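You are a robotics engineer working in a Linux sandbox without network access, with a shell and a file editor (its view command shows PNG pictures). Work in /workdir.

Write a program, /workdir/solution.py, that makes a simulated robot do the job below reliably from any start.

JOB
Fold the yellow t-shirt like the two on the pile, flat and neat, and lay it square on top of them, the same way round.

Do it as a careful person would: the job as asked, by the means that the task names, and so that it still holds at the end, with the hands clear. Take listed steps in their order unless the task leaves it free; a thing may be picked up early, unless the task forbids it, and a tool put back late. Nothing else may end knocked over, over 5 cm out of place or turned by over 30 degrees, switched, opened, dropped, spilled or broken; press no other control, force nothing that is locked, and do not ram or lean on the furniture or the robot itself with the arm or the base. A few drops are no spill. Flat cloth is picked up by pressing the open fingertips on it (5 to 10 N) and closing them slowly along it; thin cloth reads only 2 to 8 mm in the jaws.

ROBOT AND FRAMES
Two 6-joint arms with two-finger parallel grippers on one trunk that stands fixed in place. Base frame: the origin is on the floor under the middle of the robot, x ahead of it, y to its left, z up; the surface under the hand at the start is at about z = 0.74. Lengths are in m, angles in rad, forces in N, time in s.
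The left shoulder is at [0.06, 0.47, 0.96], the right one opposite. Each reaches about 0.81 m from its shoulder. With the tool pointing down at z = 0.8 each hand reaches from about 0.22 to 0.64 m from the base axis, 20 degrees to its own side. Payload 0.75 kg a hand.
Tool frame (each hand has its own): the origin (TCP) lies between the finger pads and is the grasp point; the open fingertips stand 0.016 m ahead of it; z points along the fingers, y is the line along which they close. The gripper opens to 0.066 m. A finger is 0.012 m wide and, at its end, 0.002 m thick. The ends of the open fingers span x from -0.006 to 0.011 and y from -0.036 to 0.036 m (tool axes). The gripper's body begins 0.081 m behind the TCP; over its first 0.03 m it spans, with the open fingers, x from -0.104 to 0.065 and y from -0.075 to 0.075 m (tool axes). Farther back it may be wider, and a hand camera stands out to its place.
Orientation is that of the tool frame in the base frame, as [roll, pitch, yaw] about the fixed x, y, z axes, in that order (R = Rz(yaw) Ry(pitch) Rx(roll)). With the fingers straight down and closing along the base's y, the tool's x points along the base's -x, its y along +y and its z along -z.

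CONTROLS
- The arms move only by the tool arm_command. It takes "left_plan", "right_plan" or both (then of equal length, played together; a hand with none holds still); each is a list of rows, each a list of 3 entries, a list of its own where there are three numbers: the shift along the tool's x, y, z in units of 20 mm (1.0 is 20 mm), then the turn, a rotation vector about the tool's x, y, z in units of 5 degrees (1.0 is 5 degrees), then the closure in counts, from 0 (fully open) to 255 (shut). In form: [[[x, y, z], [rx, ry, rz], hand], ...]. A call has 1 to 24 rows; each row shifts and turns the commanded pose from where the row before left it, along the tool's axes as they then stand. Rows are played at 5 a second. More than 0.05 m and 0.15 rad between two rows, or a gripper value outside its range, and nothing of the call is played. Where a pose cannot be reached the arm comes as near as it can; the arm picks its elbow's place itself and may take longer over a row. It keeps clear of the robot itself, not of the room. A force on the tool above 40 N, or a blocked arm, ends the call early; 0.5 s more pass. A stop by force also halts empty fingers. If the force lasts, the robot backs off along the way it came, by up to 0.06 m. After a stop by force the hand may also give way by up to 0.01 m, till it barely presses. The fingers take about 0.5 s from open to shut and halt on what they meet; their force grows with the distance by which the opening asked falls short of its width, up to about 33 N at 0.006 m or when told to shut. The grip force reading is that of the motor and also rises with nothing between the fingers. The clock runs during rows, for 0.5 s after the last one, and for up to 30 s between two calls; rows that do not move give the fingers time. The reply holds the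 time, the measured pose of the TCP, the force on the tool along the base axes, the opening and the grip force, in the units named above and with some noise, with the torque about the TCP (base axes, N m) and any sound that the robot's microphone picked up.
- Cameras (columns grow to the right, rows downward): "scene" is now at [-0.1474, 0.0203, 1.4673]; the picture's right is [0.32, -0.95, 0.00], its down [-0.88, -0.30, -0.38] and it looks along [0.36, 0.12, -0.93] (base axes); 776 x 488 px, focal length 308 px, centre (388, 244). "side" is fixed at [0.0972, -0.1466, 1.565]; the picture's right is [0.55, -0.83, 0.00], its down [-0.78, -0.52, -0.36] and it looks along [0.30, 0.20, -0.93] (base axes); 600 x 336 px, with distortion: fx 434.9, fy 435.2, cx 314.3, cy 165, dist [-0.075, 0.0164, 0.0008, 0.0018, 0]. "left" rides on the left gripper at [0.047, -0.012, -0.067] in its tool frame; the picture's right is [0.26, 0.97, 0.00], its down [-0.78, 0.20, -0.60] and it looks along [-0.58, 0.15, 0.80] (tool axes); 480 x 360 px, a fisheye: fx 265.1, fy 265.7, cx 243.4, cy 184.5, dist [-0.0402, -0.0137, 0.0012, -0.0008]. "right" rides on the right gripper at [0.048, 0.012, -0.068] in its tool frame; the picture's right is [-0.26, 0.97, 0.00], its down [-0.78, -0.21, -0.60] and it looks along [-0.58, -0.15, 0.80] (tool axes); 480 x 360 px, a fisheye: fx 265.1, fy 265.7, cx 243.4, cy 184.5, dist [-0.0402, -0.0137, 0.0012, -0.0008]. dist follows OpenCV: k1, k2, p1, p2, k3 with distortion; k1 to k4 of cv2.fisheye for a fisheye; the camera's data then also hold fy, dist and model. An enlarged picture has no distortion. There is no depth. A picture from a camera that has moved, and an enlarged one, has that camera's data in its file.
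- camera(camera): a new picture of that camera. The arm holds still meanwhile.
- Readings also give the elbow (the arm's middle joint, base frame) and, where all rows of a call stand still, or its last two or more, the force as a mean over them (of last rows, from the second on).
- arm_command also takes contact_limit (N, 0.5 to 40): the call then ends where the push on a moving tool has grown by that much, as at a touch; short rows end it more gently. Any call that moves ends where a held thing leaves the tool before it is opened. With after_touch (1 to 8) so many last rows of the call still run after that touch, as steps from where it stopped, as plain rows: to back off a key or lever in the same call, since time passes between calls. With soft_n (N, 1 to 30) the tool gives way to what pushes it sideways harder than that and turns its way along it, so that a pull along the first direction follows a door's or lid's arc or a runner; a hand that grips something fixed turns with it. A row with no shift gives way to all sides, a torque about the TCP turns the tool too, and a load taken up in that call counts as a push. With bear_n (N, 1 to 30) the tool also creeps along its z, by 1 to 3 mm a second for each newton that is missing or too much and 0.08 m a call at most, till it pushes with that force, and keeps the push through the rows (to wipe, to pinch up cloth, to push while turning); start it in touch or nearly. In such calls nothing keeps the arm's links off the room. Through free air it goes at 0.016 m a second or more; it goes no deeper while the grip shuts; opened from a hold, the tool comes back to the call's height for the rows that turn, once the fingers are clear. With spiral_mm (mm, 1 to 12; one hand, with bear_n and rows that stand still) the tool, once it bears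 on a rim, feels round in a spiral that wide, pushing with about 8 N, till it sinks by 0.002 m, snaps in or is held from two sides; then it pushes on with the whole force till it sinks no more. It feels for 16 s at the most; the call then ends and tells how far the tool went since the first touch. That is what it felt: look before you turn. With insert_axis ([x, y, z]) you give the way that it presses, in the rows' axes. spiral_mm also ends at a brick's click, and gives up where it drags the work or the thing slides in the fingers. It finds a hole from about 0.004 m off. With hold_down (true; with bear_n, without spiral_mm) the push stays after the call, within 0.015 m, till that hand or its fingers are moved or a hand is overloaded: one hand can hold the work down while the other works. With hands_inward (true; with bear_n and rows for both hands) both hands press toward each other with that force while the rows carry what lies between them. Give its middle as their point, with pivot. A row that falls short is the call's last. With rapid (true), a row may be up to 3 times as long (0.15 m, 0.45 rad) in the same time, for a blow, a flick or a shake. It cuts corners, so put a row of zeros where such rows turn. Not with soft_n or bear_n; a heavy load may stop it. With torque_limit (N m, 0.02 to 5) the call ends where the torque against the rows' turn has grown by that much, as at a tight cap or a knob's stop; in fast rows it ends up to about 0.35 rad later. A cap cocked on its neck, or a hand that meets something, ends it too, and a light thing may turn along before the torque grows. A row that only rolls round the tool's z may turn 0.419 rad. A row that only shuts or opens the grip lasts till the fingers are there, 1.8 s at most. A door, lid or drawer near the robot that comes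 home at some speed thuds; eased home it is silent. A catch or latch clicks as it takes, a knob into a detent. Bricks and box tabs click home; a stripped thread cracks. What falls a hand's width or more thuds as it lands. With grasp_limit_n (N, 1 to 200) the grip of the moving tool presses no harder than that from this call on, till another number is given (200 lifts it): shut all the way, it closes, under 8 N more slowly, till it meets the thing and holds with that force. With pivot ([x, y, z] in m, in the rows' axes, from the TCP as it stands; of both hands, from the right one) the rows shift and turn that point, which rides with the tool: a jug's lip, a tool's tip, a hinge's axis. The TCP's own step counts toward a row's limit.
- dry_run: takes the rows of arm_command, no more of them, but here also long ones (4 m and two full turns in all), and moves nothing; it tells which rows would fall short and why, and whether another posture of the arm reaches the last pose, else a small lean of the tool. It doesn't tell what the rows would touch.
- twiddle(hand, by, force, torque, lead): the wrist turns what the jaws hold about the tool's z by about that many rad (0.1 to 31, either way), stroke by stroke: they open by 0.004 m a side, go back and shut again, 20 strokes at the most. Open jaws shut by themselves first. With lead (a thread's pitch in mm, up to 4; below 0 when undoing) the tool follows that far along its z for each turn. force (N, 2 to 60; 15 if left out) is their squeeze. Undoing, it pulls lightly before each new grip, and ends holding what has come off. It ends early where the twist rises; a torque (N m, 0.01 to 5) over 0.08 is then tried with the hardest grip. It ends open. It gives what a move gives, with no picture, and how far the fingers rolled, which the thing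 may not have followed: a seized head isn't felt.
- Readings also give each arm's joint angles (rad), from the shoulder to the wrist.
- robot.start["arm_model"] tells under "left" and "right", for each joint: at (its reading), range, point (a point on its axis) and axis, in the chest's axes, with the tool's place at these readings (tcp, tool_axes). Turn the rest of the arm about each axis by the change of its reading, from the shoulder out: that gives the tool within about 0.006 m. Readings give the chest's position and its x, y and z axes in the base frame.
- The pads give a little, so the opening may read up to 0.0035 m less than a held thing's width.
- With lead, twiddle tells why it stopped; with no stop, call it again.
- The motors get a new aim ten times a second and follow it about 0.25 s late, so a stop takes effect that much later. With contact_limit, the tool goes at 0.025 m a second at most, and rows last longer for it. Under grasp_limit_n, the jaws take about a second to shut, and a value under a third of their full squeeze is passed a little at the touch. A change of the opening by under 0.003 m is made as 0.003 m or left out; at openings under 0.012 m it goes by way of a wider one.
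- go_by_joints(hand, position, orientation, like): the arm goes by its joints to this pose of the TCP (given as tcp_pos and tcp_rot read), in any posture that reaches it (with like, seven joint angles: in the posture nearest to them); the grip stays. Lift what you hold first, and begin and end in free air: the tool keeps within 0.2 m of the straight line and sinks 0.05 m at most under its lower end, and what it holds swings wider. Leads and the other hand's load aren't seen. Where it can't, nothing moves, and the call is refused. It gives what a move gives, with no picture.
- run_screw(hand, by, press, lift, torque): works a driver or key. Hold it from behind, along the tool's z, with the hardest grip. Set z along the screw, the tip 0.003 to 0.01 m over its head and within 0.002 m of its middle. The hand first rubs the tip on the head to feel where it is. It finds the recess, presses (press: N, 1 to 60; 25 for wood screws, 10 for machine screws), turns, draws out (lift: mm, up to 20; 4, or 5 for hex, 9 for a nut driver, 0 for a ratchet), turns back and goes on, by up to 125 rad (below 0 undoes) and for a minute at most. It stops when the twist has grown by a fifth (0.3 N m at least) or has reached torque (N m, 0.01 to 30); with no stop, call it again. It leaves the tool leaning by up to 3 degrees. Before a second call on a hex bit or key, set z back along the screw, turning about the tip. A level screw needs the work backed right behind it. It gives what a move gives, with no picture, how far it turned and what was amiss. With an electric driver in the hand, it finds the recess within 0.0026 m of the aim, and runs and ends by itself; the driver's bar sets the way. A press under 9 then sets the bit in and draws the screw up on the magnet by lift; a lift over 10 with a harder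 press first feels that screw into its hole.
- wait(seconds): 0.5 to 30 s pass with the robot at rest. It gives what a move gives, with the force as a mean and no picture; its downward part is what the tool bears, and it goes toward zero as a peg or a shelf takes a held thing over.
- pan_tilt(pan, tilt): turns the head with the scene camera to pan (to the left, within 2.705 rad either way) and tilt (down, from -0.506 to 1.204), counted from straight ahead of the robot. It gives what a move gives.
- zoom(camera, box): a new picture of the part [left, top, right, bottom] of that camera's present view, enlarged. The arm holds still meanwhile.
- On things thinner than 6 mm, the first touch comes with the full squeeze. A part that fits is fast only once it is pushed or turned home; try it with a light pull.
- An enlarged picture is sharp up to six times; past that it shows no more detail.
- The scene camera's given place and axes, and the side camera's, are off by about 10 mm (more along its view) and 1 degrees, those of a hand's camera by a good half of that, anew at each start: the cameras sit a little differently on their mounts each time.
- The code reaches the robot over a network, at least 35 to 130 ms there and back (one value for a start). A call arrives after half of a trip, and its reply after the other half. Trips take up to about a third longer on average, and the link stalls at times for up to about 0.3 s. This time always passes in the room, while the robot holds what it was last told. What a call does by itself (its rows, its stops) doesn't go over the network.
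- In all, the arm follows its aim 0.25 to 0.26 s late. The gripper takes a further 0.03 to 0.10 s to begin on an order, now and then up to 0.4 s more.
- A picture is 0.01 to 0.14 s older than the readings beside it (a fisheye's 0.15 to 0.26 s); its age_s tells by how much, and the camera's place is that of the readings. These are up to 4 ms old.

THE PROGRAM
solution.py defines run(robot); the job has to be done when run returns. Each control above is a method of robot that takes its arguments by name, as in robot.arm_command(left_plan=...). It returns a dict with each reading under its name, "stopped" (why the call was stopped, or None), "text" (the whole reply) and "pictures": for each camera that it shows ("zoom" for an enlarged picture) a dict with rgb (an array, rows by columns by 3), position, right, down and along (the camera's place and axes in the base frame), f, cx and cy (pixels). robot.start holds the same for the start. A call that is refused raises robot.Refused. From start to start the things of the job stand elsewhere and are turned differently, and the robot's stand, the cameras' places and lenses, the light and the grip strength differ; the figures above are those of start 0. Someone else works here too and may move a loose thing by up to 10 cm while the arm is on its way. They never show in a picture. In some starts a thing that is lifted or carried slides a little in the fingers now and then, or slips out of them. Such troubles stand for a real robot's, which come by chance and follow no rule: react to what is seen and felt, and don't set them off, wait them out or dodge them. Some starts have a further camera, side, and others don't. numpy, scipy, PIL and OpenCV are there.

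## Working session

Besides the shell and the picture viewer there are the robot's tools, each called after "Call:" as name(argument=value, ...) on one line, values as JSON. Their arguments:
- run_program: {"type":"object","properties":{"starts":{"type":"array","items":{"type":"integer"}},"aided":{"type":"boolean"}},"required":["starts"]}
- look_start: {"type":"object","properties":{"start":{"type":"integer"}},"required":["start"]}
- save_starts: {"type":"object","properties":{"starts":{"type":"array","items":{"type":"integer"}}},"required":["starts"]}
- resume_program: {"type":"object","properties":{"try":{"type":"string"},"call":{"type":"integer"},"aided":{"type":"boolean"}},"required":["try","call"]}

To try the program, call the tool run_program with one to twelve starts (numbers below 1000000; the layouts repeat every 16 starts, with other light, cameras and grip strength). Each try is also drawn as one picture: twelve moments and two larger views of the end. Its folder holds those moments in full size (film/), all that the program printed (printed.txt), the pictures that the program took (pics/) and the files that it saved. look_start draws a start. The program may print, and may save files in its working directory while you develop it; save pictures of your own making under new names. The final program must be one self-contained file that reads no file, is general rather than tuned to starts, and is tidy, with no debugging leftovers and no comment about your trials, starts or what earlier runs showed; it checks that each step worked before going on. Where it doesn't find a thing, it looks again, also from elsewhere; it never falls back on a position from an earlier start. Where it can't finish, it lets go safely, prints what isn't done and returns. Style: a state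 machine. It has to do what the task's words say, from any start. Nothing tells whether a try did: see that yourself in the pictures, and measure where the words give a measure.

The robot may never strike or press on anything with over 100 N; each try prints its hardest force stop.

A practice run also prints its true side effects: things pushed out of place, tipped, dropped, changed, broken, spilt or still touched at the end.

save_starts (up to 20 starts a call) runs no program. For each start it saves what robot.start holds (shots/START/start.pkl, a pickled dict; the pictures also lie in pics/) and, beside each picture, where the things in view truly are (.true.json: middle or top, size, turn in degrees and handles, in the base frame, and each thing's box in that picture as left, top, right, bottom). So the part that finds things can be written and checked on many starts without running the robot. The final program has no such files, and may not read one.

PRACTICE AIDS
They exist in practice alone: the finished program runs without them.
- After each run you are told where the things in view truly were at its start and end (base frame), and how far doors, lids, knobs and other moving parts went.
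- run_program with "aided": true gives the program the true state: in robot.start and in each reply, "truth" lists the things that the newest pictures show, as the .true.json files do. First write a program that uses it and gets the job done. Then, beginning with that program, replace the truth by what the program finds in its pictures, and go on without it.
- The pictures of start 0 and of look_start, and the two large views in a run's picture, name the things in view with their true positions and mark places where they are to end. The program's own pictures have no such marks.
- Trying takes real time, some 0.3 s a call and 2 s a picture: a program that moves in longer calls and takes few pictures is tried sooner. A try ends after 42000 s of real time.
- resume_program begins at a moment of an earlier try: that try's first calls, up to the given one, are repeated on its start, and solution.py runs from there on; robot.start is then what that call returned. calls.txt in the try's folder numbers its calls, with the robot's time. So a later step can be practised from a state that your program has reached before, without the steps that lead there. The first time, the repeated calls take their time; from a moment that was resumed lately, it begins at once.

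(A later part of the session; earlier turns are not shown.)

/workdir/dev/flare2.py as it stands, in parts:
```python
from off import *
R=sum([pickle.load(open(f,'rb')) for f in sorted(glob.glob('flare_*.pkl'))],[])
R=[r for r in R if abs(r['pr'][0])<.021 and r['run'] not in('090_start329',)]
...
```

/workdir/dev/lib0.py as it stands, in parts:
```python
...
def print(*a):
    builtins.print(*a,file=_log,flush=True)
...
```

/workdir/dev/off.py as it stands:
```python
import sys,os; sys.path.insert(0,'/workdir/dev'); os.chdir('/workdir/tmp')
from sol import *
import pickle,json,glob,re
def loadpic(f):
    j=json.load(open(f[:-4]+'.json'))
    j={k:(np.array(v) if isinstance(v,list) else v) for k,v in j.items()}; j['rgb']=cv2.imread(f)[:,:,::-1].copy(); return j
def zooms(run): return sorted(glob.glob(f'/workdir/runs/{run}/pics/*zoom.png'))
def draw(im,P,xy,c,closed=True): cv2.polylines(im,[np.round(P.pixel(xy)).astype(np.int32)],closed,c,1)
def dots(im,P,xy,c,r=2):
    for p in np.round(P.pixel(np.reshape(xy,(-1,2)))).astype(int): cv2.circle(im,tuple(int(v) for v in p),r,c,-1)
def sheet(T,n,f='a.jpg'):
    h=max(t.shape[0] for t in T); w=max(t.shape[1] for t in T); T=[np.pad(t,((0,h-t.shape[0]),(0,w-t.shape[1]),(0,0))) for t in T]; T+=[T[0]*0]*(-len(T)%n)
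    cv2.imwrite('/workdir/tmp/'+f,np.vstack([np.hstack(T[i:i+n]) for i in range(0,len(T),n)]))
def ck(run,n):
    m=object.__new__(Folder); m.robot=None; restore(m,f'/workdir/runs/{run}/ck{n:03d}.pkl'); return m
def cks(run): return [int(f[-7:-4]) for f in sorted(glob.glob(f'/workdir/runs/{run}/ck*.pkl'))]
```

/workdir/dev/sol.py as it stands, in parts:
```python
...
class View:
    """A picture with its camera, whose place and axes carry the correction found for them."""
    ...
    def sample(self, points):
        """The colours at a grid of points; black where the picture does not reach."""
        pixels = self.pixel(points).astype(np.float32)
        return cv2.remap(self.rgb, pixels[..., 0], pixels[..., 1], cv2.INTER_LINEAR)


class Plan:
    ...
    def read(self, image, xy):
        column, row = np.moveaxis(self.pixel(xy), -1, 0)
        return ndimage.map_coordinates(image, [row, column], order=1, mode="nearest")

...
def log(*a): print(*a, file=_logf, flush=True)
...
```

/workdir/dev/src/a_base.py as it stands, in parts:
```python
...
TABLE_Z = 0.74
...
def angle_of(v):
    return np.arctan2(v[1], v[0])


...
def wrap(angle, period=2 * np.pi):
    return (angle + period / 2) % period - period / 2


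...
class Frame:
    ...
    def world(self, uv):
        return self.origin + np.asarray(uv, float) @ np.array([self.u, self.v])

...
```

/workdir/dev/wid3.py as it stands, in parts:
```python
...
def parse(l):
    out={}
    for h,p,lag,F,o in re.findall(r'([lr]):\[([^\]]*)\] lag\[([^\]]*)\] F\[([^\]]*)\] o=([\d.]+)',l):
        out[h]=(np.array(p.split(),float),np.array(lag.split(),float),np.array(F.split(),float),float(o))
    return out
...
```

```bash
cd /workdir/dev; cat src/z_debug.py; ls ../runs/084_start306; grep -n "#D" src/f_machine.py | head -40; awk '/STATE take_strip/,0' ../runs/084_start306/log.txt | cut -c1-250 | head -50
```

```text
import time as _time, os as _os, pickle as _pickle
np.set_printoptions(precision=3, suppress=True, linewidth=200)
_t0 = _time.time(); _logf = open('log.txt', 'a'); _shots = []
def log(*a): print(*a, file=_logf, flush=True)
def log_move(arms, rows):
    r = arms.reading
    log(f"  . t={r['time_s']} real={_time.time()-_t0:.0f} n={len(rows)}", *[f"{h[0]}:{arms.measured(h).tip} lag{np.round(arms.lag(h)*1000).astype(int)} F{np.round(r[h+'_ft_force']).astype(int)} o={r[h+'_opening']*1000:.1f}" for h in rows[0]])
def log_truth(reply, tag=''):
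    t = [x for x in reply.get('truth') or [] if 'own_corners' in x]
    if 'PILES' in globals(): log('   piles', [(x['name'][:8], x['centre'], x.get('yaw')) for x in reply.get('truth') or [] if 'own_corners' not in x])
    if t: log('   truth', tag, t[0]['own_corners'], t[0]['neck'], 'open', t[0]['lies_open'], 'top', t[0]['top_z'], 'corners', [c[:2] for c in t[0]['corners']])
    b = [x for x in reply.get('truth') or [] if 'blue' in x['name']]
    if t and b and np.linalg.norm(np.subtract(t[0]['centre'], b[0]['centre'])) < 0.09:
        f = Frame(b[0]['centre'][:2], -heading(np.radians(b[0]['yaw'] + 90)))
        log('   TRUE on pile: corners', (1000 * f.local(t[0]['corners'])).round().tolist(), 'centre', (1000 * f.local(t[0]['centre'])).round(), 'neck', (1000 * f.local(t[0]['neck'])).round(), 'own', (1000 * f.local(t[0]['own_corners'])).round().tolist(), 'top', t[0]['top_z'], 'pile', b[0]['centre'], b[0]['yaw'])
def keep(rgb, tag='', S=390):
    im = np.ascontiguousarray(rgb[:, :, ::-1]); cv2.imwrite(f'v{len(_shots):02d}_{tag.split(" ")[0]}.jpg', im); k = min(S/im.shape[1], S/im.shape[0])
    im = cv2.resize(im, None, fx=k, fy=k, interpolation=cv2.INTER_AREA)[:S, :S]
    o = np.zeros((S, S, 3), np.uint8); o[:im.shape[0], :im.shape[1]] = im
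    cv2.putText(o, f"{len(_shots)} {tag}", (3, 14), 0, .48, (255, 0, 0), 2); _shots.append(o)
    t = _shots + [o*0]*(-len(_shots) % 4)
    cv2.imwrite('mont0.jpg', np.vstack([np.hstack(t[i:i+4]) for i in range(0, len(t), 4)]))
def dump(name, obj): _pickle.dump(obj, open(name + '.pkl', 'wb'))
def start_no():
    import re; return int(re.search(r'start(\d+)', _os.getcwd()).group(1))
class Counted:
    def __init__(s, r, n=0): s.r = r; s.start = r.start; s.n = n; s.last = r.start; s.Refused = getattr(r, 'Refused', Exception)
    def __getattr__(s, k):
        def f(**kw):
            out = getattr(s.r, k)(**kw); s.n += 1; s.last = out; return out
        return f
def show(m, tag=None):
    P = m.shirt.plan; im = P.rgb.copy()
    if m.pile: cv2.polylines(im, [np.round(P.pixel(m.pile.corners())).astype(np.int32)], True, (255, 0, 0), 1)
    keep(im, tag or m.state_name); log_truth(m.robot.last, 'look')
def checkpoint(m, state):
    m.state_name = state.__name__; n = getattr(m.robot, 'n', 0)
    log(f"STATE {state.__name__} call={n} t={m.arms.reading['time_s']} real={_time.time()-_t0:.0f}")
    def plain(x):
        if isinstance(x, (Waypoint, Grip)): return (type(x).__name__, tuple(x))
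        if type(x) is tuple: return tuple(map(plain, x))
        if isinstance(x, (Frame, Box, Shirt, Plan, View, Arms)): return (type(x).__name__, {k: plain(v) for k, v in vars(x).items() if k not in ('robot', 'xy')})
        if isinstance(x, dict): return {k: plain(v) for k, v in x.items()}
        return x
    dump(f'ck{n:03d}', {k: plain(v.__name__ if k == 'lookout' else v) for k, v in vars(m).items() if k not in ('robot', 'head_poses', 'choices', 'first')})
def restore(m, path):
    def rich(x):
        if isinstance(x, tuple) and len(x) == 2 and isinstance(x[0], str):
            if x[0] in ('Waypoint', 'Grip'): return globals()[x[0]](*x[1])
            o = object.__new__(globals()[x[0]]); vars(o).update(rich(x[1]))
            if x[0] == 'Plan':
                st = (o.count - np.arange(2*o.count))*o.cell; o.xy = np.stack(np.meshgrid(o.centre[0]+st, o.centre[1]+st, indexing='ij'), -1)
            return o
        if isinstance(x, dict): return {k: rich(v) for k, v in x.items()}
        if type(x) is tuple: return tuple(map(rich, x))
        return x
    vars(m).update(rich(_pickle.load(open(path, 'rb')))); m.arms.robot = m.robot
    if isinstance(getattr(m, 'lookout', 0), str): m.lookout = getattr(m, m.lookout)
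    return getattr(m, m.state_name, None)

class Still:
    """answers moves with the present reading, to rebuild the commanded pose after a resume"""
    def __init__(s, r): s.r = r
    def arm_command(s, **k): return s.r
def resumed(robot, run, n, ck=None):
    c = Counted(robot, n); m = Folder(c) if 'left_tcp_pos' in robot.start else None
    if m is None: c.start = c.wait(seconds=.5); m = Folder(c)
    reading = c.start; state = restore(m, f'/workdir/runs/{run}/ck{(n if ck is None else ck):03d}.pkl'); m.arms.reading = reading
    return m, state
def go(m, state, stop=(), limit=60):
    global checkpoint
    plain, t0 = checkpoint, m.arms.reading['time_s']
    def checkpoint(m, state):
        plain(m, state)
        if state.__name__ in stop or m.arms.reading['time_s'] > t0 + limit: raise KeyboardInterrupt
    m.first = state
    try: m.run()
    except KeyboardInterrupt: pass
    except Exception:
        import traceback; log(traceback.format_exc())

def log_packet(m):
    f = m.pile.frame; S = m.shirt
    log("   packet edges L", (1000 * S.side_edge(f, -1, -0.07, 0.07)[::2]).round(), "R", (1000 * S.side_edge(f, 1, -0.07, 0.07)[::2]).round(), "ends", [[round(1000 * S.end_edge(f, e, u)) for u in (-.06, 0, .06)] for e in (-1, 1)], "print", (1000 * f.local(S.print_centre)).round())
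def variant():
    k = int(open('/workdir/tmp/cnt').read()); open('/workdir/tmp/cnt', 'w').write(str(k + 1)); log('VARIANT', k); return k

def hand_views(m, grips):
    if 'HAND_VIEWS' not in globals(): return
    out = {h: (m.robot.camera(camera=h)['pictures'][h], tuple(m.arms.measured(h)), m.arms.offset[h]) for h in grips}
    dump(f'hv{m.robot.n:03d}', dict(views=out, outline=m.shirt.outline, state=m.state_name))

def forced_way(m, ways):
    if globals().get('FORCE_WAYS'): return FORCE_WAYS.pop(0)
    return m.way
calls.txt
ck000.pkl
ck008.pkl
ck012.pkl
ck018.pkl
ck026.pkl
ck028.pkl
ck032.pkl
ck038.pkl
ck045.pkl
ck047.pkl
ck051.pkl
ck063.pkl
ck073.pkl
ck080.pkl
ck083.pkl
film
film.png
log.txt
mont0.jpg
over.pkl
pics
printed.txt
solution.py
unpatted.pkl
v00_assess.jpg
v01_hang.jpg
v02_assess.jpg
v03_check_strip.jpg
v04_packet.jpg
v05_over.jpg
v06_laid.jpg
v07_flatten.jpg
v08_check_pile.jpg
90:        show(self)  #D
129:        log("   pinch", *[f"{h} meet {grips[h].meet} place {p.place} cost {p.cost:.2f} fingers {p.rot.apply(UP)} y {p.rot.apply([0, 1, 0])}" for h, p in chosen.items()])  #D
145:                log("   RETRY", list(shifts))  #D
152:            log("   roll", *[f"{h} {np.degrees(self.arms.measured(h).rot.apply([0, 1, 0])[2] * np.sign(self.arms.measured(h).rot.apply([0, 1, 0])[:2] @ grips[h].across)):.1f} T{self.arms.reading[h + '_ft_torque']}" for h in shifts])  #D
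172:        log(f"   depth {hand} {depth:.4f}")  #D
250:        keep(self.zoom_on(self.frame.world([0, .2]), 0.14, 0.17).rgb, "packet")  #D
256:        keep(self.zoom_on(frame.origin, 0.16, 0.15).rgb, "over")  #D
264:        keep(self.zoom_on(frame.origin, 0.15, 0.06).rgb, "laid")  #D
323:        log(f"   hem {hem.score:.2f} area {self.shirt.area:.3f} print", self.shirt.shows_print, "frame", hem.frame.origin, hem.frame.v)  #D
328:            log(f"   collar {collar.score:.4f} at", hem.frame.local(collar.frame.origin), collar.frame.v)  #D
351:        self.way = forced_way(self, ways)  #D
352:        log("   way", self.way, [way for way, (ends, _) in ways.items() if ends])  #D
375:        log("   spot", self.spot.origin, self.spot.v)  #D
383:            keep(self.zoom_on(self.spot.world([0, -0.25]), 0.25, 0.25).rgb, "hang"); log("   span", self.arms.span(), self.span)  #D
406:        log("   spot", self.spot.origin, self.spot.v, self.span)  #D
409:        keep(self.zoom_on(self.spot.world([0, 0.15]), 0.25, 0.25).rgb, "hang")  #D
442:                log("   option", side, hands[0], f"{cost_of(postures.values()):.2f} {cost:.2f}", spot.origin, spot.v)  #D
473:        log("   span", self.arms.span(), "asked", self.span)  #D
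493:        log("   extra", extra, spare)  #D
508:        log("   strip", box.size, self.frame.origin, self.frame.v, "ends", *[f"{self.shirt.end_edge(self.frame, e, 0.0):.3f}" for e in (-1, 1)])  #D
509:        for edge in edges: log("   edge", (1000 * edge[::3]).round())  #D
510:        collar = self.shirt.collar(self.frame); log("   strip collar", collar.score, self.frame.local(collar.frame.origin), "print", self.frame.local(self.shirt.print_centre))  #D
515:        log(f"   bumps {bumps:.3f} off middle {off_middle:.3f}")  #D
516:        taper = np.ptp(edges.sum(0)); log(f"   taper {taper:.3f}")  #D
519:        is_good = is_good and self.tucks >= globals().get("FORCE_TUCKS", 0)  #D
552:        log("   side", (1000 * edge).round(), "collar", score, middles, "area", self.shirt.area)  #D
593:        log("   packet", packet.size, pile.frame.local(packet.frame.origin), packet.frame.v, "spot", self.spot.origin, self.spot.v)  #D
621:        keep(self.zoom_on(pile.origin, 0.15, 0.06).rgb, "laid")  #D
632:            log("   pile again", seen.frame.origin - self.pile.frame.origin)  #D
655:        log("   result size", high - low, "low", low, "high", high, "turn", np.degrees(wrap(angle_of(packet.frame.v) - angle_of(pile.frame.v))).round(), f"out {sticking_out:.3f}")  #D
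656:        log_packet(self)  #D
662:        log('   print', self.shirt.print_area / self.print_area)  #D
685:        log("   home", self.pile.frame.local(home.origin), np.degrees(wrap(angle_of(home.v) - angle_of(self.pile.frame.v))))  #D
698:        log("   slide", shift)  #D
763:        state = getattr(self, 'first', state)  #D
766:                checkpoint(self, state)  #D
771:                log("   FAILED", failure, '' if isinstance(failure, StepFailed) else __import__('traceback').format_exc())  #D
STATE take_strip call=51 t=66.1 real=627
   pinch left meet [0.474 0.168] place [0.468 0.168] cost 0.38 fingers [-0.025 -0.479 -0.878] y [ 0.999 -0.052 -0.   ] right meet [0.468 0.063] place [0.462 0.064] cost 0.54 fingers [ 0.082  0.639 -0.765] y [-0.992  0.127  0.   ]
  . t=70.2 real=630 n=16 l:[0.467 0.169 0.788] lag[-1  1  3] F[-5  3  3] o=58.4 r:[0.462 0.063 0.788] lag[-1  0  3] F[-10 -10   4] o=58.0
  . t=71.4 real=641 n=3 l:[0.467 0.168 0.749] lag[-1  1  2] F[-9  5  5] o=58.4 r:[0.463 0.064 0.751] lag[0 0 4] F[-10 -10   6] o=58.0
  . t=72.3 real=662 n=1 l:[0.468 0.167 0.748] lag[0 0 6] F[-8  6 10] o=58.5 r:[0.463 0.064 0.747] lag[0 0 5] F[-10 -10   6] o=58.0
  . t=73.0 real=679 n=1 l:[0.47  0.166 0.748] lag[ 1 -1 10] F[-8  5 13] o=58.7 r:[0.463 0.064 0.744] lag[0 1 6] F[-10 -10   7] o=58.0
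   roll left 0.2 T[0.09, 0.53, -0.18] right -0.1 T[-0.12, 0.08, 0.16]
   depth left 0.0110
   depth right 0.0110
  . t=75.5 real=754 n=9 l:[0.47  0.167 0.759] lag[ -4   0 -11] F[ 3 -3 -7] o=4.8 r:[0.466 0.064 0.756] lag[ -3   1 -14] F[14 13 -9] o=5.5
   RETRY ['left']
  . t=77.8 real=826 n=9 l:[0.469 0.166 0.748] lag[ 1 -1 -8] F[10 -5  0] o=58.5
  . t=78.6 real=846 n=1 l:[0.468 0.167 0.749] lag[-1  0 -7] F[11 -5  0] o=58.5
  . t=79.8 real=869 n=3 l:[0.468 0.163 0.75 ] lag[0 0 3] F[-5  3  5] o=58.7
  . t=80.5 real=888 n=1 l:[0.469 0.162 0.749] lag[ 1 -1  7] F[-5  4 10] o=58.7
  . t=81.2 real=908 n=1 l:[0.471 0.161 0.749] lag[ 2 -2 11] F[-7  5 14] o=58.7
   roll left -3.4 T[0.13, 0.51, -0.18]
   depth left 0.0110
  . t=83.6 real=979 n=9 l:[0.469 0.162 0.76 ] lag[ -5  -1 -10] F[ 4 -3 -7] o=5.9
STATE lay_on_pile call=63 t=83.6 real=979
  . t=85.4 real=1032 n=6 l:[0.47  0.17  0.997] lag[ -4  -6 -13] F[ 1 -3 -5] o=5.9 r:[0.462 0.064 0.994] lag[ -6   5 -16] F[ 2  4 -6] o=5.5
   pile ends [28.76  32.244 36.333 32.85 ] [0.786 0.863 1.62  0.732]
   pile ends [28.059 32.793 37.946 33.212] [0.739 0.831 1.743 0.687]
   pile again [ 0. -0.]
  . t=88.7 real=1142 n=12 l:[ 0.611 -0.099  0.965] lag[-8 -8 -3] F[-15  15   0] o=5.7 r:[ 0.646 -0.191  0.968] lag[-5 12  0] F[-12   1   0] o=5.5
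  . t=92.5 real=1272 n=14 l:[ 0.45  -0.137  0.795] lag[  1   4 -15] F[ 1 -1 -3] o=5.7 r:[ 0.476 -0.244  0.799] lag[-6 10 -7] F[12  3 -8] o=5.3
  . t=94.3 real=1292 n=6 l:[ 0.432 -0.096  0.868] lag[ -4   2 -22] F[ 0 -1 -6] o=29.8 r:[ 0.491 -0.293  0.876] lag[ -4   3 -10] F[ 1  0 -6] o=30.2
STATE flatten call=73 t=94.3 real=1292
  . t=98.1 real=1294 n=16 l:[0.239 0.497 1.004] lag[-1 -3 -6] F[ 0  1 -6] o=32.8 r:[ 0.241 -0.498  1.006] lag[ 1  2 -4] F[ 3 -1 -1] o=30.2
  . t=99.2 real=1296 n=2 l:[0.239 0.497 1.005] lag[-1 -3 -5] F[ 1  0 -5] o=32.8
  . t=101.6 real=1297 n=9 r:[ 0.475 -0.257  0.901] lag[-2  0  1] F[-9 -1  1] o=30.2
  . t=106.9 real=1316 n=24 r:[ 0.453 -0.173  0.844] lag[ 0  2 -6] F[11  4 -6] o=30.2
  . t=110.9 real=1334 n=17 r:[ 0.463 -0.221  0.84 ] lag[ -5   2 -10] F[ 1  1 -6] o=30.2
STATE check_pile call=80 t=110.9 real=1334
  . t=113.5 real=1336 n=10 l:[0.239 0.498 1.007] lag[-1 -2 -3] F[ 2  0 -2] o=32.8 r:[ 0.239 -0.498  1.003] lag[-1  2 -7] F[ 0  0 -4] o=30.2
   result size [0.032 0.002] low [-0.015  0.   ] high [0.017 0.002] turn 2.0 out 0.008
   packet edges L [102. 105. 103.  99.  94.  91.  92.  91.] R [ 79. 113. 111. 103.  95.  86.  78.  69.] ends [[-91, -87, -94], [94, 97, 88]] print [-16. -23.]
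STATE finish call=83 t=113.5 real=1337
  . t=114.6 real=1338 n=2 l:[0.239 0.498 1.007] lag[-1 -2 -3] F[ 2  0 -1] o=32.8 r:[ 0.239 -0.499  1.004] lag[-1  1 -6] F[ 2  0 -5] o=30.2
```

```bash
cd /workdir/dev; for r in 064 069 074 076 082; do python3 flare.py $r > ../tmp/fl_$r.txt 2>&1 & done; wait; wc -l ../tmp/fl_0*.txt; cat > flare3.py <<'E'
from off import *
R=sum([pickle.load(open(f,'rb')) for f in sorted(glob.glob('flare_*.pkl'))],[])
rows=[]
for r in R:
    f=f'/workdir/runs/{r["run"]}/log.txt'
    if not os.path.exists(f): continue
    t=open(f).read()
    if 'STATE lay_on_pile' not in t: continue
    t=t[t.rindex('STATE lay_on_pile'):]; t=t[:t.index('STATE',10)]
    M=[l for l in t.splitlines() if l.startswith('  . ') and 'l:' in l and 'r:' in l]
    if len(M)<4: continue
    def lag(l): return np.array([[float(x) for x in m.split()] for m in re.findall(r'lag\[([^\]]*)\]',l)])
    F=r['pile']; a,b=lag(M[-3])[:,:2]@F.u,lag(M[-2])[:,:2]@F.u
    mc,mf=500*(r['R'][0]-r['L'][0]),500*(r['R'][1]-r['L'][1]); turn=np.degrees(wrap(angle_of(F.v)-np.pi))
    print(r['run'],f'turn {turn:4.0f} m {r["margin"]*1e3:4.0f}',a.round(),b.round(),f'mid collar {mc:.0f} fold {mf:.0f}')
    rows.append([a.mean(),b.mean(),turn,mc,mf,a[1]-a[0],1000*(r['R'][0]+r['L'][0]-r['w'])])
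A=np.array(rows); print(A.mean(0).round(1),A.std(0).round(1)); print(np.corrcoef(A.T).round(2))
E
python3 flare3.py
```

```text
    0 ../tmp/fl_064.txt
    0 ../tmp/fl_069.txt
    0 ../tmp/fl_074.txt
    9 ../tmp/fl_076.txt
   12 ../tmp/fl_081.txt
   10 ../tmp/fl_082.txt
   11 ../tmp/fl_084.txt
   11 ../tmp/fl_088.txt
   10 ../tmp/fl_090.txt
   11 ../tmp/fl_093.txt
    4 ../tmp/fl_095.txt
   12 ../tmp/fl_096.txt
   10 ../tmp/fl_097.txt
  100 total
076_start212 turn   -1 m   20 [ 6. -8.] [-1. -5.] mid collar 0 fold 4
076_start213 turn    9 m   75 [ 3. -4.] [ 5. -6.] mid collar -8 fold -2
076_start214 turn  -12 m   30 [11. -7.] [ 2. -5.] mid collar -4 fold 2
076_start216 turn  -19 m   22 [ 4. -2.] [-3. -5.] mid collar -6 fold -4
076_start217 turn   11 m    2 [  4. -13.] [ 1. -9.] mid collar -15 fold -11
076_start219 turn   -8 m   16 [ 4. -6.] [ 0. -4.] mid collar -1 fold -3
076_start221 turn   17 m   18 [-2. -4.] [-2. -4.] mid collar -4 fold 11
076_start222 turn    7 m    5 [  4. -15.] [ -0. -12.] mid collar -7 fold -9
076_start223 turn    8 m   92 [  4. -10.] [ 2. -8.] mid collar -13 fold -4
081_start273 turn   20 m   68 [ 1. -5.] [-1. -8.] mid collar -17 fold -7
081_start274 turn   16 m    8 [  4. -15.] [ -3. -11.] mid collar -3 fold -7
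081_start275 turn   11 m   -8 [ 2. -9.] [ 2. -7.] mid collar -20 fold -15
081_start276 turn   -2 m    3 [ 7. -9.] [ 0. -6.] mid collar -8 fold 3
081_start277 turn    7 m   41 [ 3. -5.] [ 1. -6.] mid collar -0 fold -4
081_start278 turn  -14 m   33 [ 9. -5.] [-0. -5.] mid collar -2 fold 0
081_start279 turn    5 m   69 [ 1. -2.] [ 3. -1.] mid collar -4 fold -1
081_start280 turn  -19 m   46 [ 7. -3.] [-4. -1.] mid collar -1 fold -5
081_start281 turn   12 m   12 [ 2. -5.] [ 2. -3.] mid collar 2 fold -6
081_start283 turn   -9 m   39 [ 5. -4.] [ 1. -4.] mid collar -5 fold -4
081_start284 turn   21 m   73 [ 1. -4.] [ 2. -4.] mid collar -4 fold -2
081_start285 turn   18 m   21 [-3. -4.] [-5. -4.] mid collar 3 fold -5
082_start286 turn    8 m   24 [ 0. -4.] [-5. -4.] mid collar 10 fold -5
082_start288 turn   -7 m   -7 [ 6. -5.] [-2. -4.] mid collar 6 fold 3
082_start289 turn   19 m   29 [ 1. -2.] [ 1. -4.] mid collar -1 fold -1
082_start290 turn   17 m   26 [  4. -11.] [  1. -10.] mid collar -7 fold -9
082_start291 turn   11 m   24 [  1. -12.] [ -0. -10.] mid collar -18 fold -10
082_start293 turn    7 m   33 [  5. -10.] [ 5. -9.] mid collar 7 fold -2
082_start295 turn    6 m   53 [  5. -10.] [ 3. -4.] mid collar 3 fold -6
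082_start296 turn  -19 m   46 [ 5. -2.] [-4. -4.] mid collar 3 fold -5
082_start297 turn   11 m  -30 [  3. -11.] [ 2. -8.] mid collar -15 fold -13
082_start299 turn  -10 m   36 [ 5. -2.] [-0. -2.] mid collar 0 fold -0
084_start302 turn    9 m   40 [ 3. -4.] [-4. -4.] mid collar -8 fold -6
084_start303 turn    7 m   85 [ 5. -5.] [ 1. -7.] mid collar -0 fold -0
084_start304 turn   -8 m   10 [ 1. -2.] [-6. -2.] mid collar -4 fold 0
084_start306 turn   16 m   14 [  5. -13.] [ -4. -11.] mid collar 2 fold -4
084_start307 turn   10 m   38 [ 1. -7.] [-1. -6.] mid collar -8 fold -8
084_start308 turn   -2 m   -1 [ 7. -7.] [ 1. -6.] mid collar -18 fold -6
084_start309 turn    8 m   56 [ 3. -7.] [ 1. -6.] mid collar 3 fold 3
084_start310 turn  -14 m   36 [ 9. -2.] [ 1. -5.] mid collar 9 fold 3
084_start311 turn    5 m   47 [ 4. -8.] [ 2. -4.] mid collar -6 fold -3
084_start312 turn  -19 m   36 [ 4. -0.] [-3. -4.] mid collar -0 fold -13
084_start313 turn   12 m  -12 [ 1. -9.] [ 2. -7.] mid collar 7 fold 2
095_start17 turn   19 m   32 [ 1. -3.] [-2. -4.] mid collar 22 fold -1
095_start23 turn    5 m   28 [ 1. -2.] [ 1. -2.] mid collar -9 fold -3
095_start33 turn   20 m   56 [  1. -18.] [  4. -13.] mid collar -2 fold -0
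095_start39 turn    5 m   55 [ 1. -9.] [ 2. -6.] mid collar -5 fold -3
[ -1.6  -2.9   4.2  -3.2  -3.4 -10.2  22.6] [ 2.5  1.7 12.   8.1  5.   5.1 11.8]
[[ 1.    0.45 -0.75  0.25  0.28  0.37  0.14]
 [ 0.45  1.   -0.18  0.04  0.26  0.32  0.07]
 [-0.75 -0.18  1.   -0.12 -0.11 -0.02  0.03]
 [ 0.25  0.04 -0.12  1.    0.48  0.2   0.13]
 [ 0.28  0.26 -0.11  0.48  1.    0.11 -0.21]
 [ 0.37  0.32 -0.02  0.2   0.11  1.    0.17]
 [ 0.14  0.07  0.03  0.13 -0.21  0.17  1.  ]]
```

```bash
cd /workdir/dev; cat > gal.py <<'E'
from off import *
R=sum([pickle.load(open(f,'rb')) for f in sorted(glob.glob('flare_*.pkl'))],[])
R=sorted([r for r in R if r['run'][:3]>='081' and r['run'][:3]!='082'],key=lambda r:r['w']); T=[]
for r in R:
    v=View(loadpic(r['pf'])); f=r['pile']; s=np.arange(-.13,.13,.0012); U,V=np.meshgrid(s,s)
    xy=f.world(np.dstack([U,V])); im=v.sample(np.dstack([xy,np.full(U.shape,TABLE_Z+.056)]))[:,:,::-1].copy()
    cv2.putText(im,f"{r['run'][9:]} w{r['w']*1e3:.0f} m{r['margin']*1e3:.0f} t{np.degrees(wrap(angle_of(f.v)-np.pi)):.0f}",(2,13),0,.48,(200,0,0),1); T.append(im)
sheet(T[:40],8,'a.jpg'); sheet(T[40:],8,'b.jpg')
E
python3 gal.py
```

```text
(no output)
```

View /workdir/tmp/a.jpg

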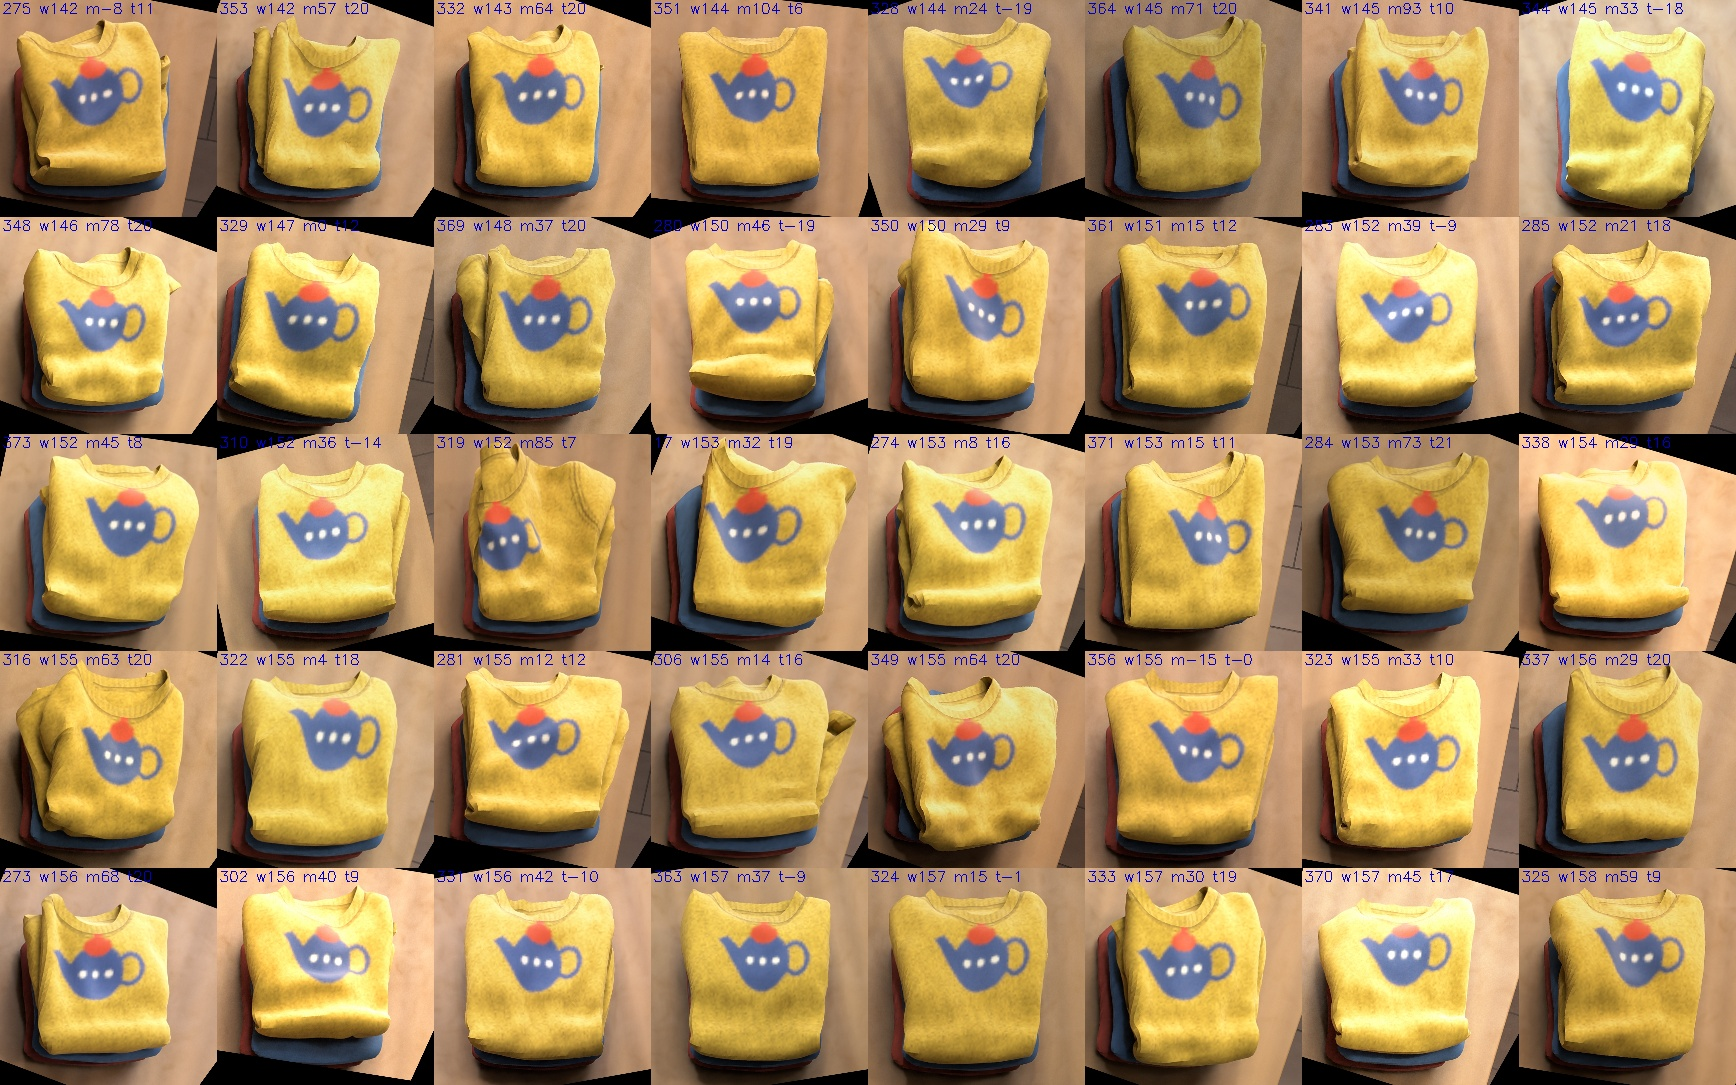

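View /workdir/tmp/b.jpg

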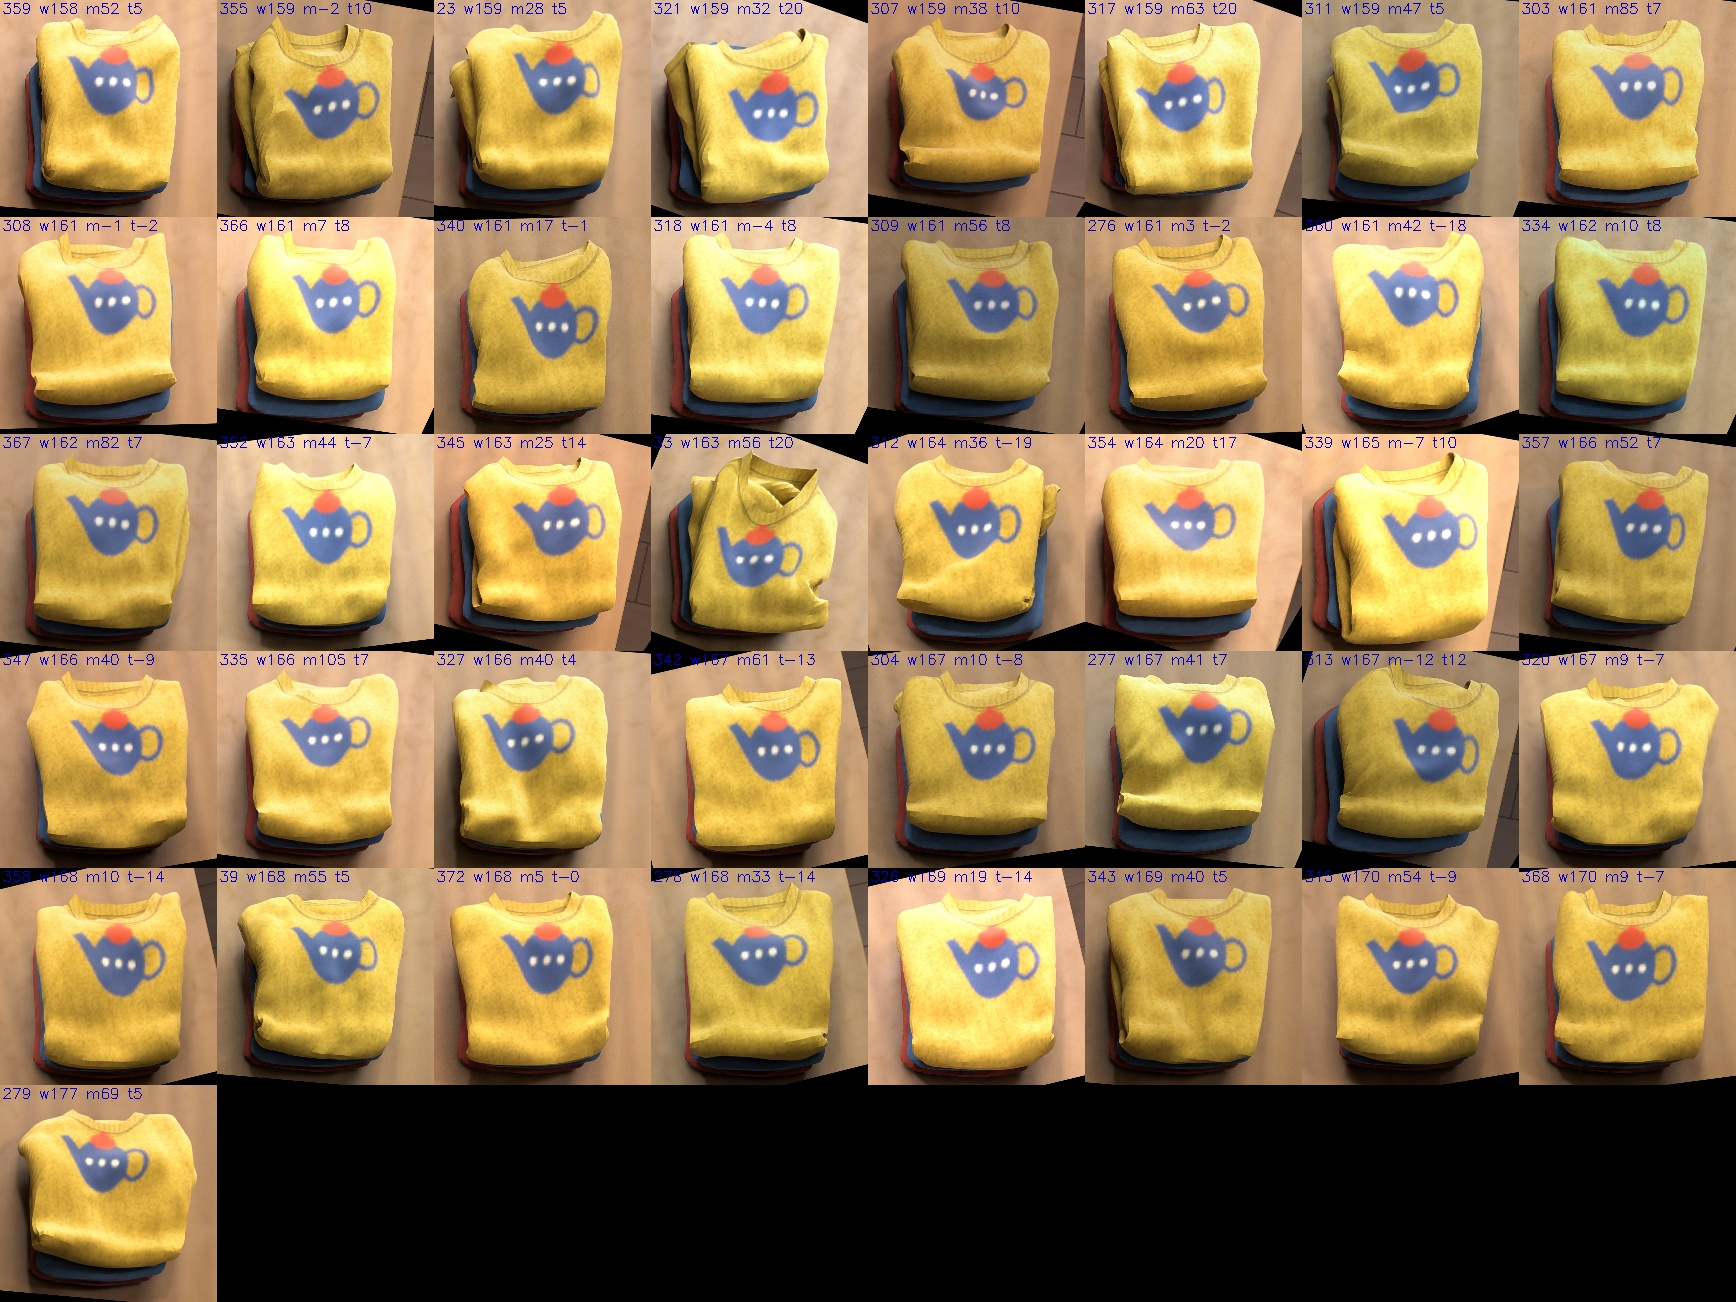

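```bash
cd /workdir; ls shots | head -3; f=$(ls shots/*/pics/*scene.true.json | head -1); python3 -c "
import json,sys
for t in json.load(open('$f')) if isinstance(json.load(open('$f')),list) else json.load(open('$f')).get('things'): print(t)"; for r in runs/081_* runs/082_* runs/095_*; do l=$(grep "TRUE on pile" $r/log.txt | head -1 | cut -c17-260); w=$(grep "   strip \[" $r/log.txt | tail -1 | cut -c10-24); [ -n "$l" ] && echo ${r:5} $w $l; done
```

```text
0
1
10
{'name': 'yellow t-shirt', 'centre': [0.369, -0.062, 0.763], 'corners': [[0.315, 0.047, 0.745], [0.279, -0.149, 0.758], [0.435, -0.154, 0.764], [0.474, -0.058, 0.742]], 'top_z': 0.799, 'own_corners': [[0.282, -0.093, 0.742], [0.359, -0.142, 0.755], [0.434, -0.143, 0.752], [0.322, 0.035, 0.741]], 'lies_open': 0.24, 'neck': [0.479, -0.083, 0.755], 'box': [435, 164, 519, 234]}
{'name': 'folded blue t-shirt', 'centre': [0.355, -0.246, 0.77], 'size': [0.18, 0.199, 0.02], 'yaw': -97.0, 'tilt': 0, 'foot_top_z': [0.76, 0.781], 'box': [509, 183, 589, 258]}
{'name': 'folded red t-shirt', 'centre': [0.36, -0.241, 0.75], 'size': [0.18, 0.199, 0.02], 'yaw': -100.0, 'tilt': 0, 'foot_top_z': [0.737, 0.762], 'box': [506, 187, 564, 258]}
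081_start273 [0.163 0.38 ] [ corners [[-81.0, 93.0], [72.0, 95.0], [76.0, -72.0], [-103.0, -74.0]] centre [-8. 15.] neck [-28. -78.] own [[-82.0, -80.0], [26.0, -60.0], [-35.0, -30.0], [54.0, 2.0]] top 0.817 pile [0.508, -0.319, 0.77] -78.0
081_start275 [0.142 0.374] [ corners [[-76.0, 89.0], [71.0, 77.0], [36.0, -103.0], [-108.0, -77.0]] centre [-16. 6.] neck [-48. -86.] own [[-83.0, -77.0], [25.0, -52.0], [-58.0, -22.0], [9.0, -12.0]] top 0.82 pile [0.345, -0.295, 0.77] -80.0
081_start276 [0.158 0.365] [ corners [[-74.0, 97.0], [80.0, 85.0], [66.0, -105.0], [-90.0, -86.0]] centre [-2. 9.] neck [ -8. -100.] own [[-33.0, -50.0], [15.0, -38.0], [-43.0, -60.0], [-0.0, -38.0]] top 0.819 pile [0.399, -0.245, 0.77] -92.0
081_start277 [0.165 0.37 ] [ corners [[-91.0, 66.0], [77.0, 75.0], [89.0, -96.0], [-91.0, -96.0]] centre [-2. -7.] neck [ 2. -103.] own [[-37.0, -80.0], [42.0, -55.0], [-4.0, -67.0], [-5.0, -47.0]] top 0.82 pile [0.393, -0.214, 0.77] -83.0
081_start278 [0.166 0.375] [ corners [[73.0, 94.0], [84.0, -85.0], [-81.0, -93.0], [-80.0, 90.0]] centre [1. 9.] neck [ -8. -101.] own [[-34.0, -52.0], [26.0, -40.0], [-35.0, -61.0], [-20.0, -18.0]] top 0.819 pile [0.403, -0.187, 0.77] -103.0
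081_start279 [0.179 0.365] [ corners [[-90.0, 77.0], [84.0, 82.0], [85.0, -107.0], [-101.0, -88.0]] centre [-2. -5.] neck [ 3. -105.] own [[-27.0, -55.0], [62.0, -44.0], [62.0, -59.0], [-10.0, -74.0]] top 0.821 pile [0.384, -0.225, 0.77] -86.0
081_start281 [0.154 0.375] [ corners [[-90.0, 70.0], [63.0, 86.0], [92.0, -88.0], [-93.0, -99.0]] centre [-5. -6.] neck [ -19. -101.] own [[-68.0, -98.0], [98.0, -65.0], [-14.0, -82.0], [33.0, -27.0]] top 0.815 pile [0.375, -0.293, 0.77] -79.0
081_start283 [0.151 0.376] [ corners [[71.0, 85.0], [72.0, -85.0], [-78.0, -93.0], [-82.0, 81.0]] centre [-4. 10.] neck [-15. -88.] own [[-61.0, -82.0], [32.0, -47.0], [-46.0, -25.0], [1.0, -7.0]] top 0.822 pile [0.354, -0.222, 0.77] -100.0
081_start284 [0.154 0.375] [ corners [[-77.0, 76.0], [72.0, 74.0], [82.0, -84.0], [-93.0, -81.0]] centre [-3. -2.] neck [ 11. -93.] own [[-19.0, -79.0], [57.0, -92.0], [-34.0, -38.0], [20.0, -63.0]] top 0.816 pile [0.419, -0.213, 0.77] -71.0
081_start285 [0.151 0.381] [ corners [[-80.0, 91.0], [74.0, 76.0], [93.0, -77.0], [-83.0, -86.0]] centre [-2. 7.] neck [-16. -89.] own [[-28.0, -72.0], [52.0, -44.0], [-20.0, -57.0], [15.0, 1.0]] top 0.824 pile [0.348, -0.272, 0.77] -72.0
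082_start286 [0.158 0.382] [ corners [[-79.0, 74.0], [68.0, 81.0], [95.0, -83.0], [-73.0, -93.0]] centre [-1. -4.] neck [ 14. -97.] own [[-27.0, -69.0], [44.0, -95.0], [-33.0, -54.0], [18.0, -48.0]] top 0.826 pile [0.449, -0.237, 0.77] -83.0
082_start288 [0.165 0.388] [ corners [[81.0, 80.0], [87.0, -84.0], [-49.0, -102.0], [-74.0, 79.0]] centre [1. 6.] neck [ -4. -92.] own [[-63.0, -53.0], [63.0, -74.0], [-34.0, -54.0], [-2.0, -22.0]] top 0.822 pile [0.355, -0.246, 0.77] -97.0
082_start289 [0.157 0.379] [ corners [[-75.0, 92.0], [77.0, 91.0], [76.0, -84.0], [-76.0, -74.0]] centre [ 2. 11.] neck [-10. -77.] own [[-19.0, -82.0], [16.0, -73.0], [-38.0, -40.0], [60.0, -8.0]] top 0.821 pile [0.509, -0.324, 0.77] -78.0
082_start291 [0.15 0.376] [ corners [[-84.0, 88.0], [72.0, 82.0], [58.0, -97.0], [-103.0, -77.0]] centre [-11. 7.] neck [-23. -86.] own [[-33.0, -60.0], [4.0, -56.0], [-55.0, -30.0], [36.0, -34.0]] top 0.821 pile [0.345, -0.295, 0.77] -80.0
082_start293 [0.17 0.376] [ corners [[-92.0, 79.0], [85.0, 83.0], [108.0, -61.0], [-90.0, -94.0]] centre [7. 5.] neck [ 0. -117.] own [[-4.0, -48.0], [55.0, -53.0], [71.0, -32.0], [28.0, -55.0]] top 0.825 pile [0.394, -0.215, 0.77] -83.0
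082_start295 [0.162 0.378] [ corners [[59.0, 88.0], [98.0, -91.0], [-76.0, -98.0], [-93.0, 71.0]] centre [-4. -0.] neck [ 24. -108.] own [[-38.0, -58.0], [45.0, -46.0], [-42.0, -49.0], [3.0, -60.0]] top 0.826 pile [0.383, -0.225, 0.77] -86.0
082_start297 [0.149 0.369] [ corners [[-86.0, 83.0], [58.0, 84.0], [53.0, -107.0], [-93.0, -91.0]] centre [-14. 3.] neck [ -8. -104.] own [[-49.0, -66.0], [36.0, -64.0], [-44.0, -11.0], [19.0, -36.0]] top 0.818 pile [0.375, -0.293, 0.77] -79.0
082_start299 [0.155 0.381] [ corners [[73.0, 87.0], [86.0, -93.0], [-82.0, -92.0], [-80.0, 84.0]] centre [1. 6.] neck [ -8. -94.] own [[-83.0, -85.0], [52.0, -65.0], [-23.0, -54.0], [53.0, -12.0]] top 0.818 pile [0.355, -0.224, 0.77] -100.0
095_start10 [0.149 0.38 ] [ corners [[-80.0, 96.0], [62.0, 92.0], [72.0, -89.0], [-91.0, -85.0]] centre [-14. 9.] neck [ 10. -95.] own [[-86.0, -68.0], [72.0, -84.0], [-4.0, -24.0], [27.0, -27.0]] top 0.815 pile [0.356, -0.332, 0.77] -130.0
095_start106 [0.157 0.383] [ corners [[57.0, 104.0], [99.0, -75.0], [-72.0, -98.0], [-82.0, 81.0]] centre [-3. 4.] neck [ 30. -95.] own [[-25.0, -77.0], [94.0, -61.0], [24.0, -26.0], [7.0, -61.0]] top 0.817 pile [0.356, -0.332, 0.77] -130.0
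095_start17 [0.153 0.387] [ corners [[-73.0, 73.0], [68.0, 91.0], [99.0, -50.0], [-54.0, -107.0]] centre [10. 2.] neck [ -4. -92.] own [[-12.0, -83.0], [34.0, -52.0], [20.0, -66.0], [57.0, 2.0]] top 0.826 pile [0.508, -0.325, 0.77] -77.0
095_start23 [0.157 0.374] [ corners [[-73.0, 84.0], [76.0, 84.0], [82.0, -112.0], [-84.0, -86.0]] centre [-3. -6.] neck [ 24. -102.] own [[-74.0, -59.0], [27.0, -81.0], [-12.0, -75.0], [9.0, -66.0]] top 0.819 pile [0.382, -0.227, 0.77] -86.0
095_start26 [0.148 0.378] [ corners [[20.0, 100.0], [101.0, -49.0], [-94.0, -105.0], [-104.0, 33.0]] centre [-13. -9.] neck [ 29. -90.] own [[-3.0, -95.0], [80.0, -57.0], [-9.0, -47.0], [-3.0, -89.0]] top 0.819 pile [0.356, -0.332, 0.77] -130.0
095_start33 [0.169 0.395] [ corners [[-76.0, 95.0], [89.0, 98.0], [94.0, -43.0], [-80.0, -79.0]] centre [ 4. 19.] neck [ 14. -87.] own [[-28.0, -59.0], [-10.0, -58.0], [-16.0, 16.0], [26.0, 22.0]] top 0.828 pile [0.508, -0.323, 0.77] -78.0
095_start39 [0.167 0.369] [ corners [[-74.0, 87.0], [72.0, 93.0], [84.0, -98.0], [-93.0, -87.0]] centre [-5. 2.] neck [ 9. -103.] own [[-29.0, -36.0], [25.0, -53.0], [-20.0, -43.0], [-2.0, -66.0]] top 0.825 pile [0.381, -0.223, 0.77] -86.0
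095_start42 [0.15 0.375] [ corners [[58.0, 88.0], [85.0, -82.0], [-106.0, -79.0], [-68.0, 85.0]] centre [-18. 7.] neck [-38. -88.] own [[-108.0, -76.0], [59.0, -87.0], [-33.0, -26.0], [5.0, -5.0]] top 0.819 pile [0.355, -0.33, 0.77] -131.0
095_start58 [0.156 0.377] [ corners [[-86.0, 54.0], [52.0, 84.0], [76.0, -112.0], [-101.0, -112.0]] centre [ -9. -20.] neck [ 8. -113.] own [[-62.0, -98.0], [99.0, -61.0], [-6.0, -59.0], [-0.0, -92.0]] top 0.819 pile [0.356, -0.332, 0.77] -130.0
095_start74 [0.153 0.377] [ corners [[55.0, 107.0], [85.0, -93.0], [-68.0, -101.0], [-78.0, 78.0]] centre [-2. 3.] neck [ 23. -103.] own [[-86.0, -83.0], [112.0, -41.0], [-11.0, -24.0], [30.0, -46.0]] top 0.816 pile [0.356, -0.332, 0.77] -130.0
095_start90 [0.151 0.377] [ corners [[-77.0, 89.0], [56.0, 87.0], [63.0, -102.0], [-107.0, -79.0]] centre [-15. -1.] neck [ 3. -103.] own [[-88.0, -82.0], [51.0, -90.0], [-31.0, -34.0], [-2.0, -49.0]] top 0.819 pile [0.356, -0.332, 0.77] -130.0
```

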